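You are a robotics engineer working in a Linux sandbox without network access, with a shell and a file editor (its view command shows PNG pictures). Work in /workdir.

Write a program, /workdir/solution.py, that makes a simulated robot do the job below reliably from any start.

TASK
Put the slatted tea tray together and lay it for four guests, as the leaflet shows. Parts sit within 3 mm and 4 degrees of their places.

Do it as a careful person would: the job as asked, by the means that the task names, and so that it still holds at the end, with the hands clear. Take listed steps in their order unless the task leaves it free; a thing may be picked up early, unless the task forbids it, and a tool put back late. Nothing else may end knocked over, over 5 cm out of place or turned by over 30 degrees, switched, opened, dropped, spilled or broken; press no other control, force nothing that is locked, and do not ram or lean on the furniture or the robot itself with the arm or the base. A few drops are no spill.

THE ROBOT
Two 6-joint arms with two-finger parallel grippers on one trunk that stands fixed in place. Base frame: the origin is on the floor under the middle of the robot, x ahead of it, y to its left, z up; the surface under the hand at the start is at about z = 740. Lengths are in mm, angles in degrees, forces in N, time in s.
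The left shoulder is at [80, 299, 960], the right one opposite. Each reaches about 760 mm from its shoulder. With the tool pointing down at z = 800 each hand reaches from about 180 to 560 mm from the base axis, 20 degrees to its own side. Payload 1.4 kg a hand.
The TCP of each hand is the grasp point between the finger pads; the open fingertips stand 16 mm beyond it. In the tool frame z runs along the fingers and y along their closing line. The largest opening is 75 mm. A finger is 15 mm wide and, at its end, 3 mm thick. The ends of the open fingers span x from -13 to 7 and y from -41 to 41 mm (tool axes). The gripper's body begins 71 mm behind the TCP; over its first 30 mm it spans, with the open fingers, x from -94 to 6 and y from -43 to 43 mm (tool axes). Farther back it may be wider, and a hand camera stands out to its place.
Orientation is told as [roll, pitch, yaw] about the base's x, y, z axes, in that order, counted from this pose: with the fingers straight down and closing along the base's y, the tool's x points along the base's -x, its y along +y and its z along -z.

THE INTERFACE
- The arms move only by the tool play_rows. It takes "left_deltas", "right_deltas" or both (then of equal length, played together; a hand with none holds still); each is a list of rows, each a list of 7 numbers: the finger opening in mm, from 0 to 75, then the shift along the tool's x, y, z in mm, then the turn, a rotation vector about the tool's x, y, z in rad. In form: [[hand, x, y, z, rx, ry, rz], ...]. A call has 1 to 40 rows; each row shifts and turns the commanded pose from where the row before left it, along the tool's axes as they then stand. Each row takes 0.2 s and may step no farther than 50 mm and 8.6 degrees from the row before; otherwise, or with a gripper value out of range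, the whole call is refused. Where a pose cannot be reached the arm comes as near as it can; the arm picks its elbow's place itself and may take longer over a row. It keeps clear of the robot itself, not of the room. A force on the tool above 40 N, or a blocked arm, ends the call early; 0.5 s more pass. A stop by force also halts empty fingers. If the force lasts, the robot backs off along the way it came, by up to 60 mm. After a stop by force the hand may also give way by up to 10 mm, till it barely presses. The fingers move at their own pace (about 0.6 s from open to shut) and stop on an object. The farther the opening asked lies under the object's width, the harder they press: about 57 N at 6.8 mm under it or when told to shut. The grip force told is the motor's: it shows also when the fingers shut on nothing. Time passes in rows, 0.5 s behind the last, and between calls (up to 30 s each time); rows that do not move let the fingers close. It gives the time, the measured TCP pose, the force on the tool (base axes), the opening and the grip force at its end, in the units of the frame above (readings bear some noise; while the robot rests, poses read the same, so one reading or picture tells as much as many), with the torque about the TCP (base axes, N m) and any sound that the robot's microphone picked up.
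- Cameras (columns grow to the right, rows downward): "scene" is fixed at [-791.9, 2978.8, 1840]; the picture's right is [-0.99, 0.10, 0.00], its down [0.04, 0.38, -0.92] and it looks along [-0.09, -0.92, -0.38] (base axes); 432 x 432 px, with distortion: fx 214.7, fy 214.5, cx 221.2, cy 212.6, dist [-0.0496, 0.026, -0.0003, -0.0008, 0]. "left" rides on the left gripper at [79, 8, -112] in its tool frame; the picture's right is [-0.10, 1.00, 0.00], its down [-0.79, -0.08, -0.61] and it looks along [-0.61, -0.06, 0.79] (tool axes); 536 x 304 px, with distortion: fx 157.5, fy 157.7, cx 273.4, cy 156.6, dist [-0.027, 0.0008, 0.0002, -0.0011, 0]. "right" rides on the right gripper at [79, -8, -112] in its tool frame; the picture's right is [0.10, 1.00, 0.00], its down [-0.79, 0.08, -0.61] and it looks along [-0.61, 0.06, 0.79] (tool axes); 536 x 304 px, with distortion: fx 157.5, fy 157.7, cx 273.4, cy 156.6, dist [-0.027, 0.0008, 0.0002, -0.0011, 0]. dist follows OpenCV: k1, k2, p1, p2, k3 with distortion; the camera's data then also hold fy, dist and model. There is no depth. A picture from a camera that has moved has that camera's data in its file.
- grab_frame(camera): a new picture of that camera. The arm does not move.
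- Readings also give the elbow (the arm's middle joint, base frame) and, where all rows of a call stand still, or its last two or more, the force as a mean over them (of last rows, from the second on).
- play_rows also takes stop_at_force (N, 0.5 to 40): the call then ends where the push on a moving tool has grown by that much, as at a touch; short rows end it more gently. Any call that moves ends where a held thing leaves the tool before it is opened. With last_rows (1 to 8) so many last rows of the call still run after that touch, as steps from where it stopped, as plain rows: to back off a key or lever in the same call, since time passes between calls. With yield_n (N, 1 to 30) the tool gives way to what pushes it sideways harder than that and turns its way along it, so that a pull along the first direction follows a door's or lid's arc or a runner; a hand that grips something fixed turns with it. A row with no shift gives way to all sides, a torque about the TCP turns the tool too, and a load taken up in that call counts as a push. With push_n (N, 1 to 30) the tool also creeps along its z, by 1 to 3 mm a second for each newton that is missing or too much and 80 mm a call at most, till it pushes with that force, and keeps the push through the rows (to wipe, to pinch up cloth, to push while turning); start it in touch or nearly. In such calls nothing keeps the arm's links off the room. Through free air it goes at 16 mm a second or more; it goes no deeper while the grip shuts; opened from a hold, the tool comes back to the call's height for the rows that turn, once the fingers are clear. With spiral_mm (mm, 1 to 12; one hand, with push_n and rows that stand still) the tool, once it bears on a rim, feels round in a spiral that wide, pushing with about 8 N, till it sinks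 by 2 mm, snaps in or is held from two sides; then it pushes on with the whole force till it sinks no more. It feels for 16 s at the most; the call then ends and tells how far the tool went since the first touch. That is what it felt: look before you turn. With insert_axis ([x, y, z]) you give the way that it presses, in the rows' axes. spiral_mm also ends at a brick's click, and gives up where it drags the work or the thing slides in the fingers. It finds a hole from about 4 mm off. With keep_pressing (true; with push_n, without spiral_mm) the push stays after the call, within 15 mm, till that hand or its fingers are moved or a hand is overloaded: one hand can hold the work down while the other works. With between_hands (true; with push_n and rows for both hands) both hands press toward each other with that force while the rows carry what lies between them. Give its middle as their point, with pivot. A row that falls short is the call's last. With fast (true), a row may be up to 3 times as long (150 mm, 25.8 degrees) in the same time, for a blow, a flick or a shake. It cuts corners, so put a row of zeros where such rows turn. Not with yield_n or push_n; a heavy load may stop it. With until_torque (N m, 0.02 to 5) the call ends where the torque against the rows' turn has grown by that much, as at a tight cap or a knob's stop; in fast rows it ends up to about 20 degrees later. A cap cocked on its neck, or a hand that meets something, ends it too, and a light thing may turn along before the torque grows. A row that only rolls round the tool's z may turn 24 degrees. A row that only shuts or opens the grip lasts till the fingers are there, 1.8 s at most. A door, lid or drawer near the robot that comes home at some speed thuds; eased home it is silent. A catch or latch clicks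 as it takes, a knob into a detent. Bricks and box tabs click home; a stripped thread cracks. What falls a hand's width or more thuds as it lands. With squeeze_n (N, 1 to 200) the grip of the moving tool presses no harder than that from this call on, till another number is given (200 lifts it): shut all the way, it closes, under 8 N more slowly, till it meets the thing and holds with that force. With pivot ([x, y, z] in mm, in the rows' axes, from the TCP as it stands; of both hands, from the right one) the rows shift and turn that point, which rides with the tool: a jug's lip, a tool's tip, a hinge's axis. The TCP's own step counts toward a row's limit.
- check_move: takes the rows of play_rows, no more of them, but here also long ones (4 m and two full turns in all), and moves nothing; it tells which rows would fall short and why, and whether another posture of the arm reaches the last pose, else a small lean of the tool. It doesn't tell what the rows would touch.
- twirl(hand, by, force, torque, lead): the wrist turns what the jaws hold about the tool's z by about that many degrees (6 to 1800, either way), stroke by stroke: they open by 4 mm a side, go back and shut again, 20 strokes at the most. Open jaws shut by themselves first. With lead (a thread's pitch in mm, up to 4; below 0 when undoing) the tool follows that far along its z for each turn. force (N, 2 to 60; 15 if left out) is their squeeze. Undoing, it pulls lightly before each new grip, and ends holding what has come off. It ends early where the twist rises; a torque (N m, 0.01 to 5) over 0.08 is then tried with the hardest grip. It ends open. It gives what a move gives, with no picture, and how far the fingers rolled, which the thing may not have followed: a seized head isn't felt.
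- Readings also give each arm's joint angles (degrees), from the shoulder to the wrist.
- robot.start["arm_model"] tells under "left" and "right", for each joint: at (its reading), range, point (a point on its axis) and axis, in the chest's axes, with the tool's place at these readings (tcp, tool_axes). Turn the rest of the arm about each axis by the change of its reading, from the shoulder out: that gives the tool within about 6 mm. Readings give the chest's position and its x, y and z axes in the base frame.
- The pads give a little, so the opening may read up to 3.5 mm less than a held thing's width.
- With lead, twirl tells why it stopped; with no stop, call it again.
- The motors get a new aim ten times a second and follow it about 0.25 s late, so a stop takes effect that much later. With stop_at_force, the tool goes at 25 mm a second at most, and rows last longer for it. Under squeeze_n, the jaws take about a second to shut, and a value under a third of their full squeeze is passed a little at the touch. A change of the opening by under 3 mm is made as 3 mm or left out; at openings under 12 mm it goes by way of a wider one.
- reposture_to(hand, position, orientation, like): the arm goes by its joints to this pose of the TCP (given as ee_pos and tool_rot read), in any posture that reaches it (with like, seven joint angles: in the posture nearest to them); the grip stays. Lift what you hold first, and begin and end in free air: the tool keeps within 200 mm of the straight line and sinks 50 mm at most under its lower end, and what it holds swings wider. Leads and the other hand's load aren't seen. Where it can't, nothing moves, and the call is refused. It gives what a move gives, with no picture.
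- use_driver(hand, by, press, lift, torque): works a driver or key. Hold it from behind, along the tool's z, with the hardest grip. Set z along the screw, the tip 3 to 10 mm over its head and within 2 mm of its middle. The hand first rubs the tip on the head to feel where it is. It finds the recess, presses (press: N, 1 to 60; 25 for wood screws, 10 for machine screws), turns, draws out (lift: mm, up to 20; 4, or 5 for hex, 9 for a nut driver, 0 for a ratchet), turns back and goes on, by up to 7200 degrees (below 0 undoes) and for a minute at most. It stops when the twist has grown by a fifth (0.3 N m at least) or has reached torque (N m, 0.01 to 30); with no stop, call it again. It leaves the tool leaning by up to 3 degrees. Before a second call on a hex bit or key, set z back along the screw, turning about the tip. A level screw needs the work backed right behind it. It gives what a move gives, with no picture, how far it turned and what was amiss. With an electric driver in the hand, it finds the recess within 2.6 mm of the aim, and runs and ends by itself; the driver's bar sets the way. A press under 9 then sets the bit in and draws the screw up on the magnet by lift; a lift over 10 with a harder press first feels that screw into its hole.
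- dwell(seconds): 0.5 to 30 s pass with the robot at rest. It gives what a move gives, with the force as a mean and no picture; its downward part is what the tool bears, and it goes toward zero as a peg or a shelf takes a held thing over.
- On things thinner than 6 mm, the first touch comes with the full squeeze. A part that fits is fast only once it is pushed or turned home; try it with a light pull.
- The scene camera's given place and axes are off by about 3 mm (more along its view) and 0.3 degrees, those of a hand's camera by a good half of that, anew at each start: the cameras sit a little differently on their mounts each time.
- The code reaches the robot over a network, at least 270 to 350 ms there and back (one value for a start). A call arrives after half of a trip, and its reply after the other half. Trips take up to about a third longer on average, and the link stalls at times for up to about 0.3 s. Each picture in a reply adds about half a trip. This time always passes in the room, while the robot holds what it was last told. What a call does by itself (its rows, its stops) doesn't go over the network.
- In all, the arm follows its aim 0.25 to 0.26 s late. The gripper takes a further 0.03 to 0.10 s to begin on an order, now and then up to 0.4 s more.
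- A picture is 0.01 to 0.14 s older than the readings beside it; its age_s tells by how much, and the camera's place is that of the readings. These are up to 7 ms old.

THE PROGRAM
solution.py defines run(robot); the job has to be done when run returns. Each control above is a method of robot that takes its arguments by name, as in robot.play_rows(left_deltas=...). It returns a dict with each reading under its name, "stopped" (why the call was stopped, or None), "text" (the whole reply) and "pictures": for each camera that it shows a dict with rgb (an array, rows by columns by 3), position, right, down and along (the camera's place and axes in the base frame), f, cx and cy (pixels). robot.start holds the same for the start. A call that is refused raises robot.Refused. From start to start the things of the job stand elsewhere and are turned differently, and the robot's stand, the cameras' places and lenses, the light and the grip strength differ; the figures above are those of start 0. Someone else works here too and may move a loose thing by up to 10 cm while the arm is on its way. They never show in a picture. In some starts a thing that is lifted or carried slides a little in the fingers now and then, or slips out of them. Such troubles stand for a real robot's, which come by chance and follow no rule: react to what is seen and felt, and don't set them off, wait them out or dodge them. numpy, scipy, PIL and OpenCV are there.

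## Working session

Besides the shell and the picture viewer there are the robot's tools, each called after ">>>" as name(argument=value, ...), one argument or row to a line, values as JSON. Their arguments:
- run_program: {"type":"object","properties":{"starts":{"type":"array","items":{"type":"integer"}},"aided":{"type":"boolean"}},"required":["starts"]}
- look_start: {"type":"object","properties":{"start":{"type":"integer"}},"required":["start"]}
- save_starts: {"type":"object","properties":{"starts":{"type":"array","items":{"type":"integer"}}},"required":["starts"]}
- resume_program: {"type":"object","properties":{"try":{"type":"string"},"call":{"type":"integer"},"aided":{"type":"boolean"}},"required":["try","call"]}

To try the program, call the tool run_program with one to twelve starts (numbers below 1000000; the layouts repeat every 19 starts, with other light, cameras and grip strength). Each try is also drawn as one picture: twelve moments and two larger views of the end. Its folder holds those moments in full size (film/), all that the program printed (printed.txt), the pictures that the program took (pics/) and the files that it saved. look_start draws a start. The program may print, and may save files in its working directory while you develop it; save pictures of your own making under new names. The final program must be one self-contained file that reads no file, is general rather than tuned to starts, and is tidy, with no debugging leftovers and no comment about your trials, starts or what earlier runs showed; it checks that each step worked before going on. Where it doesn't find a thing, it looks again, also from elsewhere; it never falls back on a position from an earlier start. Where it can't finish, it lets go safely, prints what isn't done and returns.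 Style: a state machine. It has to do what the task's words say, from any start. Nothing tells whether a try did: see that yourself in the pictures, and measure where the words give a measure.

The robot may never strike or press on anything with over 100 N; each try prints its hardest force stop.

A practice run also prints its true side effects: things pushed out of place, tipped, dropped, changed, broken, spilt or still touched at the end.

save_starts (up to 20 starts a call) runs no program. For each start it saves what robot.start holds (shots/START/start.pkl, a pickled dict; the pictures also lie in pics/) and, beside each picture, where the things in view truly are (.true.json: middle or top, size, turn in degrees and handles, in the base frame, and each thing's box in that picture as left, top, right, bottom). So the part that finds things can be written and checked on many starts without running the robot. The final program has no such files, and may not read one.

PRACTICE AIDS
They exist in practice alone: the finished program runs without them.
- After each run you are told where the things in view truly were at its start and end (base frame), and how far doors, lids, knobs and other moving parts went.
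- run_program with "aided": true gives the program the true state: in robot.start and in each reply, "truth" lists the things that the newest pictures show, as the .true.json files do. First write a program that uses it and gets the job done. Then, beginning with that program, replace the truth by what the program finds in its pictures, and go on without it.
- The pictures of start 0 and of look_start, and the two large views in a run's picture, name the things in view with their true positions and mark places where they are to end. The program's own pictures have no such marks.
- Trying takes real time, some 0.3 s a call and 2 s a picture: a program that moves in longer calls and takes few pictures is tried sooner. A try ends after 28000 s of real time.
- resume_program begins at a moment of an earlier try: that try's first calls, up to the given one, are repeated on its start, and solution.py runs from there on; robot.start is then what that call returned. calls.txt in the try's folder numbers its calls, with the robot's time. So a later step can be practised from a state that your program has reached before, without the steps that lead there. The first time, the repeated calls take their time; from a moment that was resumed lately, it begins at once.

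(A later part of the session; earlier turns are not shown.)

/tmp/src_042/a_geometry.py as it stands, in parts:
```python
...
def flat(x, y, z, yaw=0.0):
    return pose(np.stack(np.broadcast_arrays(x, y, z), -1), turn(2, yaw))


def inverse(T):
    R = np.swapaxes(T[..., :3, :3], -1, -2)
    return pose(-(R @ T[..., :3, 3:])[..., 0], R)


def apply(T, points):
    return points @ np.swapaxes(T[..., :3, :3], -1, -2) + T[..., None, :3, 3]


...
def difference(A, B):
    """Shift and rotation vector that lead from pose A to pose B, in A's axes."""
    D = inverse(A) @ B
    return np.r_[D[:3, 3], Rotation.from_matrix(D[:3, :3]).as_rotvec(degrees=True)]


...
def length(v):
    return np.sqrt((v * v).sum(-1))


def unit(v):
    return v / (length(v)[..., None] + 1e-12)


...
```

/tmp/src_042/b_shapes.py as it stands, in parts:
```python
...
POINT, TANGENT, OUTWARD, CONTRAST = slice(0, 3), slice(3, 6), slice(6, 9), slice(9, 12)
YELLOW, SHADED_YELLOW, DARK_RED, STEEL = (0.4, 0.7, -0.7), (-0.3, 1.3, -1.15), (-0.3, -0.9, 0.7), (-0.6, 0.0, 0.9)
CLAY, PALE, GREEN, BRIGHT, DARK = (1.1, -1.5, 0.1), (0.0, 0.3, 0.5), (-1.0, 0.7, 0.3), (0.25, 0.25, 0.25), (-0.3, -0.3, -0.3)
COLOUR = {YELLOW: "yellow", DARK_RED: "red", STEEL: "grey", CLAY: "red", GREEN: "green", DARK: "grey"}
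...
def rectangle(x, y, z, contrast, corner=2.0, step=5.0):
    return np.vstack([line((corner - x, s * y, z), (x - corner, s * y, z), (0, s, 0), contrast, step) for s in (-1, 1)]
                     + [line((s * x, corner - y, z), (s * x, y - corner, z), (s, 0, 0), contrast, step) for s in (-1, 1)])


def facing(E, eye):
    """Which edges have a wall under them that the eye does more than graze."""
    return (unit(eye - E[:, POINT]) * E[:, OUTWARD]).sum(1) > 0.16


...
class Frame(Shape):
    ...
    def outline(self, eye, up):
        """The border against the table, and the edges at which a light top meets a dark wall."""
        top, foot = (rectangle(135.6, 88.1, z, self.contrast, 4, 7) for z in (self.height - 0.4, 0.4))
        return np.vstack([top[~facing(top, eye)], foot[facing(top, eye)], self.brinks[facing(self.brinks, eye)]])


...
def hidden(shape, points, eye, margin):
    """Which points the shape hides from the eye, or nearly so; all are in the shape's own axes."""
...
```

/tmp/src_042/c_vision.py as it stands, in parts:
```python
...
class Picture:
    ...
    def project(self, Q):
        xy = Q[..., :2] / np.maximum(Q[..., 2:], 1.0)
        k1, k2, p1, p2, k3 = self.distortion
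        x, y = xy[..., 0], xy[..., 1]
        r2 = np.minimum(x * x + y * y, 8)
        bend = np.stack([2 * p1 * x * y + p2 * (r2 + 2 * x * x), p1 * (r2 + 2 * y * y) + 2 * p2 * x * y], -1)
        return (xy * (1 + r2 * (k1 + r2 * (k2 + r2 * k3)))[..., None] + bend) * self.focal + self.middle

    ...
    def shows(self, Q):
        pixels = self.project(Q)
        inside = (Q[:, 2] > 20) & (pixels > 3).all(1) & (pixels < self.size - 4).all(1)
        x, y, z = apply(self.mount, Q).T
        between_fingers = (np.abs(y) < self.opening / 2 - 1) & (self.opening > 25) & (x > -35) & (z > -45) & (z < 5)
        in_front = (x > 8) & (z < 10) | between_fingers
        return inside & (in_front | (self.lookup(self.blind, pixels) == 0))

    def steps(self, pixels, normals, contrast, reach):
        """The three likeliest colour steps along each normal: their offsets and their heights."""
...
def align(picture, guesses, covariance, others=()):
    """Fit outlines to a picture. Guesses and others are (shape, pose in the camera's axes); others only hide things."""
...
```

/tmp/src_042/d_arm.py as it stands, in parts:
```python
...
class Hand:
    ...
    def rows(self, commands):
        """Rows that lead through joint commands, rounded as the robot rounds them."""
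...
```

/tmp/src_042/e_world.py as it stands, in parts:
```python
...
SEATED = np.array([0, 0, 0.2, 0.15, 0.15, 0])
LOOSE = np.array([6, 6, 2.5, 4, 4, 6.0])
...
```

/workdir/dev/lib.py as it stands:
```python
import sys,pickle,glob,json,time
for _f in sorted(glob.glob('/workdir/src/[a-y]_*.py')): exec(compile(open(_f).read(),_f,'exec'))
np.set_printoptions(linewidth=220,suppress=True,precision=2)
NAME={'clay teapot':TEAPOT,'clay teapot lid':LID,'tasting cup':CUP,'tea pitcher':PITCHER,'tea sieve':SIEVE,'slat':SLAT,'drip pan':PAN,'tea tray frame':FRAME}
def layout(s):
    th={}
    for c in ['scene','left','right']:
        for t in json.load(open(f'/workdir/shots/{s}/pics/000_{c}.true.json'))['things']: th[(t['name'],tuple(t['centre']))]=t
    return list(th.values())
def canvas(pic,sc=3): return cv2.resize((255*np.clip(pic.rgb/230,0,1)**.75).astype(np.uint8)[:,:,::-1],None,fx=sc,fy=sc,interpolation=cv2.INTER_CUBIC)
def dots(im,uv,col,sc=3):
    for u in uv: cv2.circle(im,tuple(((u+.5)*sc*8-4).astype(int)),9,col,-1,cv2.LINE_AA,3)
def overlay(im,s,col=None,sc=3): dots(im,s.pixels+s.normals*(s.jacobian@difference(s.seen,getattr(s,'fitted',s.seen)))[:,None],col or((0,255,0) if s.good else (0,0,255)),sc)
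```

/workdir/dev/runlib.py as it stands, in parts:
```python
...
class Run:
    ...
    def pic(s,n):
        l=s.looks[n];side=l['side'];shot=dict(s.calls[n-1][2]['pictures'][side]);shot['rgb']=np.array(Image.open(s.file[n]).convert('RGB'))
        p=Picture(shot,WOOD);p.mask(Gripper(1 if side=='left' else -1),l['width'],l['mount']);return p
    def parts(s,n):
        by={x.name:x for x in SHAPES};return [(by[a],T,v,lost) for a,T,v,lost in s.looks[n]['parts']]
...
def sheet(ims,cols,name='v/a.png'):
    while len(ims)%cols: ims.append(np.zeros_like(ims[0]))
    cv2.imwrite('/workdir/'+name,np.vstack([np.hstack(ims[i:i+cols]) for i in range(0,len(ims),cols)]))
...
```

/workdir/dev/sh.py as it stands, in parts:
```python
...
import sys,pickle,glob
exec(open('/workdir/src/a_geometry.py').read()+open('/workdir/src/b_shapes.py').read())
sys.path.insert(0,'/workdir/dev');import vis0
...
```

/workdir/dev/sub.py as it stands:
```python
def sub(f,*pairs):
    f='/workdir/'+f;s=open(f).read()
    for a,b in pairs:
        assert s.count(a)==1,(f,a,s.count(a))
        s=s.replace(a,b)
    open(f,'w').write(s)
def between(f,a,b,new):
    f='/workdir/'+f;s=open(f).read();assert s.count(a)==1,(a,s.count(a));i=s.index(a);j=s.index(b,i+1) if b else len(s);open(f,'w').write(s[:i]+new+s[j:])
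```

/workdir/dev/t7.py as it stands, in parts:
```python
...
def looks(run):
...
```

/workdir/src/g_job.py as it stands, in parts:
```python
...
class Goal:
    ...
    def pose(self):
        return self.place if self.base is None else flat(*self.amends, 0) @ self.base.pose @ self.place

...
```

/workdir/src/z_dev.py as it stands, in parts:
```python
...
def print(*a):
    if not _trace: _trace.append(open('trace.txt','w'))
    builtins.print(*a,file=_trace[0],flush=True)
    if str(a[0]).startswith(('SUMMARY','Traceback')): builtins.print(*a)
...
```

View /workdir/v/a.png

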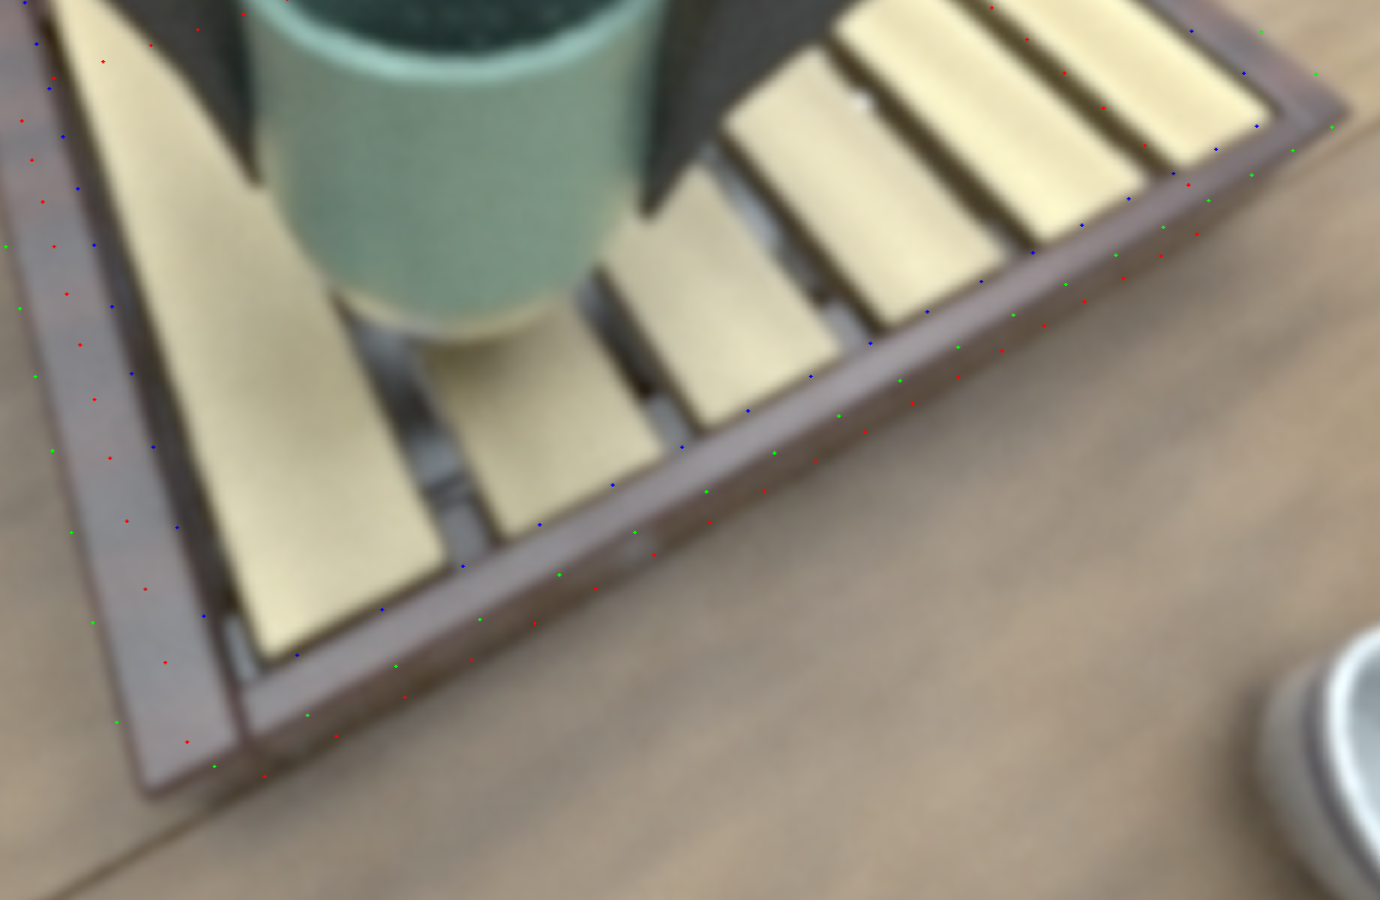

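```bash
cd /workdir/dev && ls ../runs | grep -c . ; ls ../runs/045_start245/pics | wc -l; du -sh ../runs; nproc; cat > graze.py <<'E'
from runlib import *
from multiprocessing import Pool
def one(name):
    R=Run(name);rows=[]
    for n in list(R.looks)[::3]:
        P=R.parts(n)
        if not P or P[0][0] is not FRAME or not P[0][2]: continue
        p=R.pic(n);back=inverse(R.looks[n]['cam']);seen=back@P[0][1];eye=inverse(seen)[:3,3]
        if length(eye)>330: continue
        others=[(a,inverse(back@b)) for a,b,_,l in P[1:] if not l]
        top,foot=(rectangle(135.6,88.1,z,DARK_RED,4,14) for z in (47.6,.4))
        c=(unit(eye-top[:,POINT])*top[:,OUTWARD]).sum(1);ok=(c>-0.15)&(c<0.4)
        for E in (top,foot):
            Q=apply(seen,E[:,POINT]);ok&=p.shows(Q)
            for sh,b in others:
                if sh is not SLAT and sh is not PAN and ok.any(): ok[ok]=~hidden(sh,apply(b,Q[ok]),b[:3,3],1.5)
        ok&=length(top[:,POINT]-eye)<260
        if not ok.any(): continue
        out=[]
        for E,con in ((top,DARK_RED),(top,BRIGHT),(foot,DARK_RED),(foot,DARK)):
            E=E[ok];px=p.project(apply(seen,E[:,POINT]));al=unit(p.project(apply(seen,E[:,POINT]+E[:,TANGENT]))-px);o=p.project(apply(seen,E[:,POINT]+E[:,OUTWARD]))-px
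            nr=al[:,::-1]*(1,-1);nr*=np.sign((nr*o).sum(1))[:,None];k=(nr*o).sum(1)
            pl,h=p.steps(px,nr,np.tile(con,(len(E),1)),4)
            near=np.abs(pl/k[:,None])<1.8;hh=h*near;b=hh.argmax(1)
            out+=[hh.max(1),pl[np.arange(len(b)),b]/k]
        rows.append(np.c_[c[ok],np.array(out).T,np.abs(top[ok,OUTWARD][:,1])])
    return np.vstack(rows)
if __name__=='__main__':
    names=[d.split('/')[-1] for pre in sys.argv[1:] for d in sorted(glob.glob(f'/workdir/runs/{pre}*')) if glob.glob(d+'/log.pkl')]
    with Pool(4) as pool: res=pool.map(one,names)
    pickle.dump(dict(zip(names,res)),open('/tmp/graze.pkl','wb'))
    A=np.vstack(res)
    for lo in np.arange(-.14,.36,.02):
        B=A[(A[:,0]>lo)&(A[:,0]<lo+.02)]
        print(f'{lo:5.2f} {len(B):5d}',' | '.join(f'{(B[:,i]>3).mean():.2f} h{np.median(B[:,i]):4.1f} off{np.median(B[B[:,i]>3,i+1]):5.2f}' for i in (1,3,5,7)))
E
OMP_NUM_THREADS=1 timeout 570 python3 graze.py 045 043_start23
```

```text
227
684
17G	../runs
2
-0.14   189 0.97 h10.9 off-0.06 | 0.39 h 0.0 off-1.43 | 0.19 h 0.0 off-0.38 | 0.22 h 0.0 off-0.50
-0.12   122 1.00 h12.4 off-0.14 | 0.52 h 4.2 off-1.51 | 0.09 h 0.0 off 0.52 | 0.15 h 0.0 off 0.29
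-0.10   359 0.97 h11.2 off-0.17 | 0.71 h15.4 off-1.38 | 0.01 h 0.0 off 0.76 | 0.01 h 0.0 off-0.07
-0.08  1188 1.00 h11.8 off-0.21 | 0.89 h15.4 off-1.32 | 0.00 h 0.0 off 1.51 | 0.01 h 0.0 off-0.33
-0.06  1795 1.00 h11.1 off-0.21 | 0.76 h11.4 off-1.33 | 0.05 h 0.0 off 1.58 | 0.05 h 0.0 off 1.59
-0.04   998 0.99 h10.8 off-0.16 | 0.71 h10.2 off-1.36 | 0.59 h 6.3 off 1.45 | 0.53 h 5.6 off 1.46
-0.02   621 0.96 h 9.3 off 0.04 | 0.76 h12.3 off-1.34 | 0.93 h 8.6 off 0.71 | 0.90 h11.0 off 0.80
 0.00   764 0.99 h 9.2 off-0.05 | 0.83 h12.9 off-1.37 | 0.97 h 8.6 off-0.60 | 0.97 h11.9 off-0.50
 0.02   829 1.00 h 8.7 off 0.16 | 0.92 h15.6 off-1.35 | 0.86 h 7.8 off-1.07 | 0.94 h10.8 off-0.87
 0.04   232 0.94 h 6.4 off 0.28 | 0.88 h13.9 off-1.44 | 0.41 h 0.0 off-0.94 | 0.83 h 6.9 off-0.69
 0.06   225 0.95 h 6.8 off 0.26 | 0.87 h13.7 off-1.35 | 0.48 h 2.9 off-0.47 | 0.82 h 7.7 off-0.40
 0.08   286 0.94 h 6.6 off 0.01 | 0.89 h14.2 off-1.25 | 0.56 h 3.2 off-0.39 | 0.91 h 8.5 off-0.41
 0.10   197 0.89 h 5.5 off 0.19 | 0.86 h16.8 off-1.26 | 0.77 h 4.5 off-0.43 | 0.95 h10.1 off-0.40
 0.12    99 0.82 h 5.2 off 0.40 | 0.70 h 7.1 off-1.21 | 0.92 h 5.1 off-0.24 | 1.00 h10.0 off-0.28
 0.14   119 0.81 h 5.0 off 0.49 | 0.69 h 7.4 off-1.07 | 0.93 h 5.8 off-0.20 | 0.99 h10.8 off-0.22
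 0.16   139 0.60 h 3.6 off 0.75 | 0.82 h 9.0 off-0.75 | 0.99 h 6.3 off-0.19 | 1.00 h11.5 off-0.25
 0.18   149 0.50 h 3.0 off 0.79 | 0.87 h 8.1 off-0.78 | 1.00 h 7.1 off-0.38 | 1.00 h12.3 off-0.43
 0.20   142 0.44 h 2.6 off 0.80 | 0.92 h 8.3 off-0.79 | 0.99 h 7.6 off-0.52 | 0.99 h13.1 off-0.58
 0.22   136 0.31 h 0.0 off 0.94 | 0.94 h 9.0 off-0.76 | 0.99 h 8.0 off-0.48 | 1.00 h13.3 off-0.55
 0.24   126 0.23 h 0.0 off 1.00 | 0.95 h10.0 off-0.75 | 0.97 h 8.0 off-0.58 | 0.97 h13.0 off-0.59
 0.26   115 0.23 h 0.0 off 1.10 | 0.97 h11.0 off-0.69 | 0.99 h 8.3 off-0.51 | 1.00 h14.3 off-0.55
 0.28    79 0.14 h 0.0 off 0.93 | 0.99 h 9.9 off-0.66 | 1.00 h 8.3 off-0.59 | 1.00 h14.0 off-0.61
 0.30    81 0.11 h 0.0 off 0.99 | 0.93 h12.6 off-0.67 | 0.95 h 8.6 off-0.57 | 0.96 h13.9 off-0.58
 0.32    66 0.02 h 0.0 off-1.25 | 0.97 h14.2 off-0.59 | 1.00 h 9.0 off-0.63 | 1.00 h14.8 off-0.66
 0.34    47 0.00 h 0.0 off  nan | 0.98 h12.0 off-0.60 | 0.96 h 9.1 off-0.67 | 0.94 h13.6 off-0.71
numpy/_core/fromnumeric.py:3860: RuntimeWarning: Mean of empty slice.
  return _methods._mean(a, axis=axis, dtype=dtype,
numpy/_core/_methods.py:144: RuntimeWarning: invalid value encountered in scalar divide
  ret = ret.dtype.type(ret / rcount)
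```

```bash
cd /workdir && cp -r src /tmp/src_046 && cat > /tmp/e.py <<'E'
import sys;sys.path.insert(0,'/workdir/dev')
from sub import sub
sub('src/b_shapes.py',
('''def facing(E, eye):
    """Which edges have a wall under them that the eye does more than graze."""
    return (unit(eye - E[:, POINT]) * E[:, OUTWARD]).sum(1) > 0.16
''','''def facing(E, eye, slant=0.16):
    """Which edges have a wall under them that the eye does more than graze."""
    return (unit(eye - E[:, POINT]) * E[:, OUTWARD]).sum(1) > slant
'''),
('''        """The border against the table, and the edges at which a light top meets a dark wall."""
        top, foot = (rectangle(135.6, 88.1, z, self.contrast, 4, 7) for z in (self.height - 0.4, 0.4))
        return np.vstack([top[~facing(top, eye)], foot[facing(top, eye)], self.brinks[facing(self.brinks, eye)]])
''','''        """The border against the table, and the edges at which a light top meets a dark wall. A wall that the eye only
        grazes mirrors the table, and shows as a dark band between the bevel and the foot."""
        top, foot = (rectangle(135.6, 88.1, z, self.contrast, 4, 7) for z in (self.height - 0.4, 0.4))
        walled, grazed = facing(top, eye), facing(top, eye, 0.055) & ~facing(top, eye)
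        bevel, shade = top[grazed], foot[grazed]
        bevel[:, POINT] -= 1.25 * bevel[:, OUTWARD]
        shade[:, POINT] -= 0.3 * shade[:, OUTWARD]
        bevel[:, CONTRAST], shade[:, CONTRAST] = BRIGHT, DARK
        return np.vstack([top[~walled & ~grazed], foot[walled], bevel, shade, self.brinks[facing(self.brinks, eye)]])
'''))
E
python3 /tmp/e.py; cd dev; cat > graze2.py <<'E'
from runlib import *
from multiprocessing import Pool
NEW=Frame.outline
def OLD(self,eye,up):
    top, foot = (rectangle(135.6, 88.1, z, self.contrast, 4, 7) for z in (self.height - 0.4, 0.4))
    return np.vstack([top[~facing(top, eye)], foot[facing(top, eye)], self.brinks[facing(self.brinks, eye)]])
def one(name):
    R=Run(name);rows=[]
    for n in list(R.looks):
        P=R.parts(n)
        if not P or P[0][0] is not FRAME or not P[0][2]: continue
        back=inverse(R.looks[n]['cam']);seen=back@P[0][1];eye=inverse(seen)[:3,3]
        top=rectangle(135.6,88.1,47.6,DARK_RED,4,7);g=facing(top,eye,.055)&~facing(top,eye)
        if length(eye)>300 or g.sum()<12 or n%2: continue
        p=R.pic(n)
        if p.shows(apply(seen,top[g,POINT])).sum()<10: continue
        others=[(a,back@b) for a,b,_,l in P[1:] if not l];o=top[g,OUTWARD].mean(0);o=unit(o)
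        row=[]
        for f in (OLD,NEW):
            Frame.outline=f
            s,=align(p,[(FRAME,seen)],np.diag([1.5,1.5,1,.3,.3,.4])**2,others)
            near=pose(np.r_[np.clip(eye[:2],-100,100)*.5,48]);d=difference(seen@near,s.fitted@near)
            row+=[d[:3]@o,d[2],s.agreement,s.support]
        rows.append((name,n,*row))
    return rows
if __name__=='__main__':
    names=[d.split('/')[-1] for pre in sys.argv[1:] for d in sorted(glob.glob(f'/workdir/runs/{pre}*')) if glob.glob(d+'/log.pkl')]
    with Pool(2) as pool: res=sum(pool.map(one,names),[])
    A=np.array([r[2:] for r in res]);print(len(A));print(np.percentile(A,[1,5,25,50,75,95,99],axis=0))
    for r in res:
        if r[8]<0.8 or abs(r[6])>1.2: print(r[0],r[1],np.array(r[2:]))
E
OMP_NUM_THREADS=1 timeout 570 python3 graze2.py 045 043 046 | head -90
```

```text
322
[[-1.16 -1.54  0.67  0.33 -4.81 -1.73  0.56  0.23]
 [-0.7  -0.79  0.74  0.52 -1.32 -0.89  0.6   0.34]
 [-0.24 -0.4   0.89  0.79 -0.49 -0.51  0.85  0.64]
 [ 0.07 -0.16  0.95  0.9  -0.14 -0.18  0.94  0.87]
 [ 0.38  0.12  0.98  0.97  0.06  0.14  0.99  0.99]
 [ 0.8   0.47  1.    1.    0.48  0.74  1.    1.  ]
 [ 1.47  0.74  1.    1.    0.82  1.35  1.    1.  ]]
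045_start249 388 [-0.   -0.37  0.94  0.95 -0.31 -0.39  0.71  0.64]
045_start249 390 [ 0.1  -0.16  0.92  0.95 -0.17 -0.18  0.61  0.61]
045_start249 392 [-0.09 -0.15  0.98  0.99 -0.27 -0.19  0.67  0.67]
045_start249 396 [-0.18 -0.55  0.95  0.92 -0.47 -0.57  0.66  0.59]
045_start249 398 [-0.04 -0.5   0.98  0.93 -0.6  -0.49  0.75  0.6 ]
045_start249 634 [ 0.73 -0.09  0.72  0.5   1.02  0.28  0.76  0.5 ]
045_start249 648 [ 0.73 -0.08  0.67  0.33  0.9   0.25  0.72  0.42]
045_start253 586 [ 0.32 -0.09  0.65  0.55 -0.07 -0.09  0.6   0.56]
045_start253 588 [ 0.34 -0.12  1.    1.    0.15 -0.05  0.55  0.48]
045_start253 590 [ 0.14 -0.08  1.    1.    0.17  0.21  0.55  0.51]
045_start255 488 [ 0.13  0.71  0.83  0.7  -0.14  0.91  0.74  0.74]
045_start255 490 [0.25 0.9  0.92 0.83 0.08 0.95 0.73 0.74]
045_start256 230 [0.21 0.48 0.68 0.54 0.16 0.38 0.76 0.54]
045_start256 240 [0.95 0.25 0.64 0.52 0.66 0.23 0.78 0.55]
043_start233 406 [-0.14 -0.1   0.73  0.52 -0.11  0.    0.71  0.62]
043_start233 418 [-0.22 -0.2   0.78  0.74 -0.21 -0.09  0.69  0.57]
043_start233 424 [-0.25 -0.15  0.78  0.76 -0.17 -0.05  0.73  0.68]
043_start233 430 [-0.31 -0.22  0.77  0.67 -0.15 -0.1   0.7   0.6 ]
043_start233 432 [-0.39 -0.19  0.77  0.72 -0.33 -0.13  0.68  0.54]
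043_start233 434 [-0.2  -0.15  0.77  0.81 -0.09 -0.04  0.71  0.6 ]
043_start233 436 [-0.31 -0.21  0.77  0.71 -0.25 -0.14  0.67  0.5 ]
043_start234 516 [ 0.34 -0.08  0.88  0.76 -0.09 -0.06  0.61  0.61]
043_start234 518 [ 0.23 -0.02  0.95  0.85  0.19  0.25  0.57  0.53]
043_start234 526 [0.23 0.   1.   1.   0.07 0.1  0.59 0.62]
043_start236 348 [1.49 1.4  0.84 0.51 1.36 1.39 0.96 0.98]
043_start237 674 [-0.44  0.34  0.99  0.95 -0.54  0.71  0.75  0.56]
043_start237 676 [-0.51  0.37  0.96  0.95 -0.53  0.74  0.75  0.54]
043_start243 336 [ 0.79 -0.2   0.95  0.54  0.66 -0.06  0.56  0.5 ]
043_start243 638 [-0.46  0.44  0.93  0.86 -0.49  0.66  0.8   0.53]
043_start243 644 [-0.4   0.44  0.94  0.87 -0.42  0.71  0.79  0.53]
043_start244 704 [-0.01 -0.16  0.82  0.57 -3.8  -0.59  0.94  0.95]
046_start269 808 [-0.25  0.17  0.81  1.   -0.44  0.22  0.56  0.54]
046_start269 810 [-1.17  0.04  0.67  0.86 -0.06  0.03  0.58  0.43]
046_start269 816 [-0.76  0.05  0.76  0.87  0.22  0.05  0.63  0.58]
046_start269 818 [-0.17  0.05  0.68  0.62  0.51  0.06  0.7   0.61]
046_start269 822 [-2.25  0.07  0.6   0.28 -2.22  0.07  0.8   0.47]
046_start269 1216 [ 0.29  0.12  0.93  0.96 -4.84 -0.38  0.86  0.66]
046_start269 1218 [ 0.2   0.09  0.87  0.89 -4.2  -0.74  0.69  0.46]
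046_start288 404 [ 0.44 -0.06  0.98  0.93 -0.79  0.08  0.67  0.34]
046_start288 410 [ 0.58 -0.08  0.95  0.88 -0.73 -0.02  0.65  0.37]
046_start288 416 [ 0.36 -0.12  0.96  0.87 -0.98  0.01  0.65  0.37]
046_start288 418 [ 0.65 -0.19  0.95  0.87 -0.74 -0.27  0.69  0.44]
046_start288 420 [ 0.52  0.19  0.95  0.89 -0.79  0.27  0.66  0.35]
046_start288 422 [ 0.8  -0.06  0.96  0.91 -1.13  0.33  0.63  0.39]
046_start288 428 [ 0.8   0.12  0.8   0.34 -1.42  0.34  0.61  0.35]
046_start288 430 [ 0.64  0.02  0.74  0.24 -1.13  0.11  0.63  0.4 ]
046_start288 432 [ 0.85  0.09  0.96  0.91 -1.25  0.56  0.59  0.36]
046_start288 434 [ 0.57  0.37  0.72  0.23 -1.21  0.52  0.58  0.38]
046_start288 436 [ 0.39  0.3   0.72  0.35 -0.77  0.27  0.62  0.43]
046_start288 580 [ 2.11  0.2   0.97  0.96 -3.66 -0.14  0.95  0.94]
046_start288 586 [ 1.23 -0.21  0.97  0.93 -4.71 -0.73  0.94  0.86]
046_start288 588 [ 1.5  -0.47  0.97  0.96 -4.98 -0.95  0.92  0.94]
046_start288 590 [ 1.54 -0.1   0.96  0.96 -5.53 -0.62  0.92  0.9 ]
046_start288 700 [ 0.4  -0.03  0.9   0.94 -5.65 -0.02  0.91  0.82]
046_start288 706 [ 0.14 -0.07  0.88  0.85 -1.38  0.03  0.59  0.29]
046_start288 708 [ 0.04 -0.07  0.95  0.95 -1.44 -0.31  0.6   0.22]
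046_start288 710 [ 0.27  0.14  0.95  0.87 -1.2   0.01  0.62  0.26]
046_start288 714 [ 0.15  0.08  0.93  0.85 -1.12 -0.08  0.6   0.16]
046_start288 716 [ 0.36 -0.77  0.91  0.93 -1.31 -0.83  0.59  0.23]
046_start288 718 [ 0.35 -0.37  0.91  0.93 -1.08 -0.38  0.64  0.36]
046_start288 722 [-0.   -0.5   0.95  0.94 -1.21 -0.68  0.62  0.26]
046_start288 728 [ 0.24 -0.59  0.93  0.85 -1.07 -0.74  0.6   0.29]
046_start288 734 [ 0.16 -0.23  0.95  0.94 -1.19 -0.5   0.57  0.2 ]
046_start288 748 [ 0.07 -0.35  0.94  0.93 -1.38 -0.51  0.6   0.24]
046_start288 942 [ 0.08 -0.34  0.93  0.96 -0.88 -0.32  0.63  0.32]
046_start288 1118 [ 0.46  0.25  0.89  0.93 -1.06  0.26  0.62  0.31]
046_start288 1648 [ 1.37 -0.6   0.88  0.88 -0.32 -0.63  0.64  0.4 ]
046_start288 1662 [ 1.18 -0.54  0.87  0.9  -0.16 -0.64  0.59  0.31]
046_start288 1664 [ 1.14 -0.86  0.87  0.89 -0.44 -0.95  0.59  0.33]
046_start288 1666 [ 1.3  -0.37  0.87  0.88 -0.35 -0.55  0.6   0.29]
046_start288 1670 [ 1.   -0.64  0.87  0.9  -0.38 -0.7   0.58  0.3 ]
046_start288 1676 [ 0.83 -0.78  0.88  0.92 -0.77 -0.86  0.56  0.27]
046_start288 1688 [-0.97  0.21  0.7   0.45 -2.17  0.17  0.63  0.4 ]
046_start288 1708 [-1.13 -2.3   0.91  0.78 -1.56 -2.26  0.95  0.93]
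046_start288 1710 [-1.38 -1.99  0.87  0.69 -1.58 -2.1   0.88  0.71]
046_start345 160 [-1.28 -1.58  0.95  0.87 -1.32 -1.82  0.91  0.67]
046_start345 1454 [ 0.04 -0.14  0.8   0.7  -0.01 -0.15  0.8   0.71]
046_start364 954 [0.06 0.38 0.86 0.82 0.3  1.09 0.79 0.82]
046_start364 960 [0.28 0.56 0.69 0.49 0.24 0.95 0.6  0.56]
```

```bash
cd /workdir && for a in "043_start244 704" "046_start269 1216" "046_start269 822" "045_start249 390" "045_start253 588" "043_start234 518" "043_start243 336"; do set -- $a; grep -E "^ +$2 [lr] " runs/$1/trace.txt | sed -E 's/ +/ /g; s/ inhand.*//' | cut -c1-170; done; cd dev; cat > gv.py <<'E'
from runlib import *
ims=[]
for a in sys.argv[1:]:
    name,n=a.split(':');n=int(n);R=Run(name);p=R.pic(n);P=R.parts(n);seen=inverse(R.looks[n]['cam'])@P[0][1];eye=inverse(seen)[:3,3]
    top,foot=(rectangle(135.6,88.1,z,DARK_RED,4,14) for z in (47.6,.4));g=facing(top,eye,.055)&~facing(top,eye)&p.shows(apply(seen,top[:,POINT]))
    sc=7;im=canvas(p,sc);px=p.project(apply(seen,top[g,POINT]));c=px[len(px)//2].astype(int).clip((50,30),(486,274))
    dots(im,px,(0,255,0),sc);dots(im,p.project(apply(seen,foot[g,POINT])),(0,0,255),sc)
    im=np.ascontiguousarray(im[(c[1]-30)*sc:(c[1]+30)*sc,(c[0]-50)*sc:(c[0]+50)*sc][::-1,::-1]);cs=(unit(eye-top[g,POINT])*top[g,OUTWARD]).sum(1)
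    cv2.putText(im,f'{a} {cs.min():.2f}-{cs.max():.2f}',(5,20),0,.7,(0,255,255),2);ims.append(im)
sheet(ims,2)
E
python3 gv.py 043_start244:704 046_start269:1216 045_start249:390 045_start253:588 043_start234:518 043_start243:336
```

```text
 704 l see 15F P1.00 est [-1.4 -0.1 0. ] yaw 0.0 lean 0.0 TRUE [-1. 0. 0.] yaw -0.0 tilt 0
 1216 r see 11F P0.82 est [ 0.1 6.7 -0.4] yaw 0.0 lean 2.6 TRUE [ 0. -1.4 0. ] yaw 0.0 tilt 0 grasp [-1.9 -0.5 16.2 -0.2 -0.4 -0.1] M[445.3 -54.6 852.6] L3 T[456.0, -47.0
 822 l see 4F P0.81 est [-2.8 0.1 -0. ] yaw -0.2 lean 0.1 M[607.8 284.9 768.5] L0 T[615.0, 297.0, 768.0] 1.0 0
 390 l see 4F P0.93 est [ 0.2 -1.2 9.2] yaw 0.1 lean 0.8
 588 l see 9F P1.00 grasp [-0.1 1.5 18.4 -0.1 -0.3 0.2] M[518.1 343.8 755.9] L0 T[521.0, 334.0, 756.0] 154.0 0
 518 l see 9F P1.00 grasp [ 0.9 -1.5 21.5 0.5 0.4 -0. ] M[519.6 343.5 755.9] L0 T[521.0, 334.0, 756.0] 154.0 0
 336 l see 3F P0.85
```

View /workdir/v/a.png

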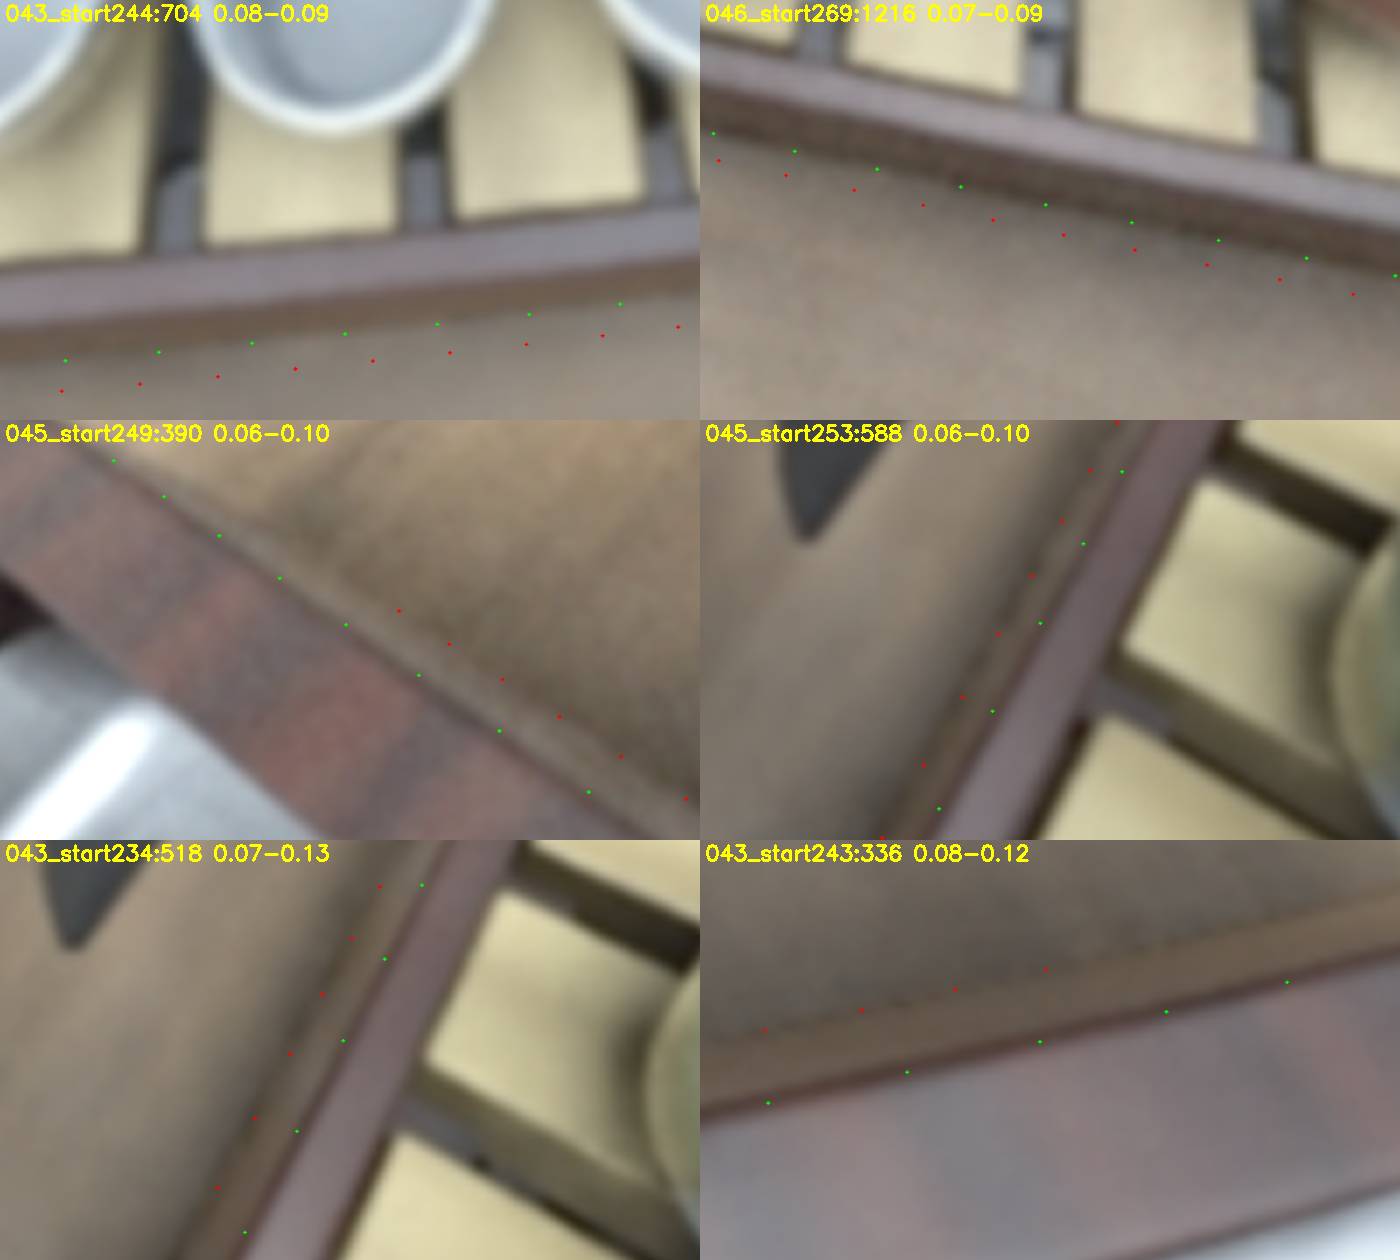

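```bash
cd /workdir && cp /tmp/src_046/b_shapes.py src/b_shapes.py && cd dev && sed -i 's/((top,DARK_RED),(top,BRIGHT),(foot,DARK_RED),(foot,DARK))/((top,DARK_RED),(top,(0,-1,1.2)),(top,(0.2,-1.2,1.15)),(foot,(0.2,-1.2,1.15)))/; s/list(R.looks)\[::3\]/list(R.looks)[::4]/' graze.py && OMP_NUM_THREADS=1 timeout 570 python3 graze.py 045 043_start23 2>/dev/null
```

```text
-0.14   178 0.99 h10.6 off-0.08 | 0.70 h 4.4 off-1.25 | 0.77 h 4.7 off-1.15 | 0.01 h 0.0 off-0.14
-0.12   107 0.98 h11.2 off-0.19 | 0.75 h 5.4 off-1.37 | 0.83 h 4.9 off-1.30 | 0.00 h 0.0 off  nan
-0.10   280 0.99 h11.9 off-0.20 | 0.92 h 8.3 off-1.31 | 0.94 h 6.6 off-1.27 | 0.03 h 0.0 off 1.64
-0.08   919 1.00 h11.6 off-0.20 | 0.94 h 8.0 off-1.19 | 0.96 h 6.5 off-1.14 | 0.43 h 0.0 off 1.47
-0.06  1176 1.00 h11.1 off-0.23 | 0.96 h 6.7 off-1.20 | 0.99 h 5.6 off-1.13 | 0.80 h 5.7 off 1.16
-0.04   792 0.99 h10.3 off-0.16 | 0.97 h 6.3 off-1.22 | 0.99 h 5.5 off-1.14 | 0.95 h 5.7 off 0.20
-0.02   394 0.99 h 9.3 off 0.05 | 0.94 h 7.1 off-1.15 | 0.95 h 5.9 off-1.08 | 0.93 h 6.1 off-0.94
 0.00   604 0.99 h 9.0 off-0.05 | 0.97 h 7.3 off-1.24 | 0.98 h 6.0 off-1.18 | 0.24 h 0.0 off-1.63
 0.02   691 1.00 h 8.5 off 0.19 | 0.99 h 8.5 off-1.22 | 1.00 h 6.9 off-1.16 | 0.01 h 0.0 off-0.22
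 0.04   208 0.98 h 7.4 off 0.29 | 0.98 h 9.7 off-1.24 | 0.98 h 7.9 off-1.20 | 0.00 h 0.0 off  nan
 0.06   143 0.97 h 6.8 off 0.23 | 0.96 h 7.4 off-1.15 | 0.96 h 6.0 off-1.07 | 0.00 h 0.0 off  nan
 0.08   208 0.95 h 6.4 off 0.15 | 0.93 h 8.5 off-1.11 | 0.93 h 6.8 off-1.05 | 0.00 h 0.0 off  nan
 0.10   149 0.94 h 5.1 off 0.27 | 0.87 h 8.2 off-1.10 | 0.87 h 6.5 off-1.06 | 0.01 h 0.0 off-0.09
 0.12    96 0.81 h 5.2 off 0.33 | 0.82 h 5.2 off-0.86 | 0.83 h 4.9 off-0.76 | 0.00 h 0.0 off  nan
 0.14    83 0.84 h 5.3 off 0.48 | 0.94 h 5.6 off-0.81 | 0.95 h 4.7 off-0.71 | 0.00 h 0.0 off  nan
 0.16   112 0.68 h 4.3 off 0.60 | 0.93 h 5.3 off-0.47 | 0.88 h 4.7 off-0.36 | 0.00 h 0.0 off  nan
 0.18   112 0.50 h 3.0 off 0.68 | 0.96 h 5.3 off-0.50 | 0.94 h 4.7 off-0.42 | 0.00 h 0.0 off  nan
 0.20    91 0.41 h 0.0 off 0.82 | 0.93 h 5.1 off-0.48 | 0.90 h 4.5 off-0.40 | 0.00 h 0.0 off  nan
 0.22   102 0.40 h 0.0 off 0.94 | 0.96 h 5.4 off-0.50 | 0.85 h 4.7 off-0.40 | 0.00 h 0.0 off  nan
 0.24   103 0.25 h 0.0 off 1.06 | 0.95 h 6.0 off-0.52 | 0.89 h 5.1 off-0.45 | 0.00 h 0.0 off  nan
 0.26    84 0.21 h 0.0 off 1.14 | 0.96 h 5.5 off-0.42 | 0.90 h 4.6 off-0.33 | 0.00 h 0.0 off  nan
 0.28    54 0.07 h 0.0 off 1.06 | 0.94 h 5.5 off-0.47 | 0.87 h 4.6 off-0.40 | 0.00 h 0.0 off  nan
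 0.30    54 0.15 h 0.0 off 0.96 | 0.91 h 6.0 off-0.45 | 0.81 h 4.9 off-0.38 | 0.00 h 0.0 off  nan
 0.32    39 0.03 h 0.0 off 1.19 | 0.87 h 5.7 off-0.51 | 0.82 h 4.9 off-0.42 | 0.00 h 0.0 off  nan
 0.34    42 0.00 h 0.0 off  nan | 0.95 h 6.5 off-0.43 | 0.90 h 5.2 off-0.34 | 0.00 h 0.0 off  nan
```

```bash
cd /workdir && cat > /tmp/e.py <<'E'
import sys;sys.path.insert(0,'/workdir/dev')
from sub import sub
sub('src/b_shapes.py',
('''def facing(E, eye):
    """Which edges have a wall under them that the eye does more than graze."""
    return (unit(eye - E[:, POINT]) * E[:, OUTWARD]).sum(1) > 0.16
''','''def facing(E, eye, slant=0.16):
    """Which edges have a wall under them that the eye does more than graze."""
    return (unit(eye - E[:, POINT]) * E[:, OUTWARD]).sum(1) > slant
'''),
('''YELLOW, SHADED_YELLOW, DARK_RED, STEEL = (0.4, 0.7, -0.7), (-0.3, 1.3, -1.15), (-0.3, -0.9, 0.7), (-0.6, 0.0, 0.9)
''','''YELLOW, SHADED_YELLOW, STEEL = (0.4, 0.7, -0.7), (-0.3, 1.3, -1.15), (-0.6, 0.0, 0.9)
DARK_RED, PURPLE = (-0.3, -0.9, 0.7), (0.0, -1.35, 1.62)
'''),
('''        """The border against the table, and the edges at which a light top meets a dark wall."""
        top, foot = (rectangle(135.6, 88.1, z, self.contrast, 4, 7) for z in (self.height - 0.4, 0.4))
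''','''        """The border against the table, and the edges at which a light top meets a dark wall. A wall that the eye only
        grazes mirrors the table, so that the top is told from it by its hue alone."""
        top, foot = (rectangle(135.6, 88.1, z, self.contrast, 4, 7) for z in (self.height - 0.4, 0.4))
        grazed = facing(top, eye, 0.035) & ~facing(top, eye)
        top[grazed, POINT] -= 1.0 * top[grazed, OUTWARD]
        top[grazed, CONTRAST] = PURPLE
'''))
E
python3 /tmp/e.py; cd dev; sed -i 's/facing(top,eye,.055)/facing(top,eye,.035)/; s/if r\[8\]<0.8 or abs(r\[6\])>1.2/if (r[8]<0.8 and r[8]<r[4]-.1 or abs(r[6])>1.2) and r[0]!="046_start288"/' graze2.py;  OMP_NUM_THREADS=1 timeout 570 python3 graze2.py 045 043 046 | head -60;  python3 - <<'E'
from runlib import *
np.set_printoptions(linewidth=200,suppress=True,precision=2)
R=Run('046_start288')
for n,dy in ((399,5.5),(404,6.5),(578,6.5)):
    p=R.pic(n);back=inverse(R.looks[n]['cam']);P=R.parts(n)
    F=P[0][1]
    for name,sh in (('logged',0),('true-',-dy)):
        D=F@flat(0,sh,0)@inverse(F)
        ontray=lambda T: length((inverse(F)@T)[:2,3])<125 and T[2,3]<790
        Q=[(a,(D@T if ontray(T) else T),v,l) for a,T,v,l in P]
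        others=[(a,back@T) for a,T,v,l in Q[1:] if not l]
        for lab,spread in (('narrow',SEATED*2+0.25+np.array([1,1,1,.2,.2,.2])),('wide',LOOSE*(0.6,0.6,1,.2,.2,.3)+SEATED*2+.25)):
            s,=align(p,[(FRAME,back@Q[0][1])],np.diag(spread**2),others)
            print(n,name,lab,difference(back@F,s.fitted),f'agree {s.agreement:.2f} supp {s.support:.2f} amount {s.amount:.0f} in {s.inside:.2f} out {s.outside:.2f}')
E
```

```text
412
[[-1.13 -1.41  0.67  0.34 -3.36 -1.42  0.56  0.05]
 [-0.68 -0.8   0.77  0.55 -1.65 -0.9   0.59  0.11]
 [-0.21 -0.41  0.9   0.82 -0.46 -0.46  0.9   0.83]
 [ 0.1  -0.15  0.95  0.92 -0.19 -0.18  0.97  0.98]
 [ 0.39  0.15  0.98  0.99 -0.04  0.07  1.    1.  ]
 [ 0.79  0.46  1.    1.    0.27  0.42  1.    1.  ]
 [ 1.36  0.71  1.    1.    0.53  0.73  1.    1.  ]]
045_start249 390 [ 0.1  -0.16  0.92  0.95 -0.13 -0.19  0.75  0.52]
045_start249 392 [-0.09 -0.15  0.98  0.99 -0.45 -0.22  0.78  0.49]
043_start235 306 [ 0.45 -0.31  0.88  0.8   0.32 -0.07  0.77  0.7 ]
043_start236 348 [1.49 1.4  0.84 0.51 1.27 1.41 0.93 0.9 ]
043_start244 704 [-0.01 -0.16  0.82  0.57 -3.63 -0.45  0.92  0.95]
046_start269 234 [-0.78 -1.13  0.94  0.71 -1.25 -1.17  0.88  0.65]
046_start269 808 [-0.25  0.17  0.81  1.    0.17  0.35  0.58  0.89]
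046_start269 810 [-1.17  0.04  0.67  0.86 -0.    0.02  0.5   0.86]
046_start269 816 [-0.76  0.05  0.76  0.87 -0.06  0.04  0.57  0.62]
046_start269 822 [-2.25  0.07  0.6   0.28 -2.28 -0.06  0.74  0.47]
046_start269 1216 [ 0.29  0.12  0.93  0.96 -2.05 -0.32  0.62  0.15]
046_start269 1218 [ 0.2   0.09  0.87  0.89 -1.33 -0.19  0.59  0.15]
046_start345 160 [-1.28 -1.58  0.95  0.87 -1.3  -1.69  0.96  0.95]
046_start345 1360 [-0.61 -0.06  0.84  0.64 -1.64 -0.06  0.84  0.7 ]
399 logged narrow [ 0.11 -4.29 -0.5   0.94 -0.26 -0.03] agree 0.96 supp 0.97 amount 60 in 0.79 out 0.00
399 logged wide [ 0.08 -5.08 -0.71  0.43  0.08 -0.04] agree 0.95 supp 0.95 amount 54 in 0.77 out 0.00
399 true- narrow [ 0.04 -5.1  -0.6   0.22  0.12 -0.11] agree 0.99 supp 0.99 amount 80 in 0.77 out 0.00
399 true- wide [ 0.05 -4.96 -0.71  0.36  0.12 -0.11] agree 0.99 supp 0.99 amount 80 in 0.77 out 0.00
404 logged narrow [ 0.01  0.37 -0.03  0.06  0.01 -0.14] agree 0.56 supp 0.04 amount 84 in 0.78 out 0.03
404 logged wide [-0.12 -5.26  1.38  2.46 -2.04  0.29] agree 0.97 supp 0.97 amount 86 in 0.52 out 0.00
404 true- narrow [-0.06 -5.58  0.45  2.08 -1.31  0.04] agree 0.99 supp 0.99 amount 95 in 0.49 out 0.00
404 true- wide [-0.25 -5.13  1.97  2.22 -2.29  0.17] agree 0.97 supp 0.97 amount 95 in 0.50 out 0.00
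578 logged narrow [-0.24 -4.46  0.33  0.33 -0.63 -0.18] agree 0.75 supp 0.13 amount 104 in 0.59 out 0.02
578 logged wide [-0.35 -4.99  0.12  0.27 -0.55 -0.37] agree 0.94 supp 0.90 amount 80 in 0.56 out 0.00
578 true- narrow [-0.32 -5.14  0.12  0.16 -0.53 -0.33] agree 1.00 supp 1.00 amount 100 in 0.57 out 0.00
578 true- wide [-0.36 -5.06  0.51  0.19 -0.86 -0.32] agree 0.99 supp 0.99 amount 100 in 0.57 out 0.00
```

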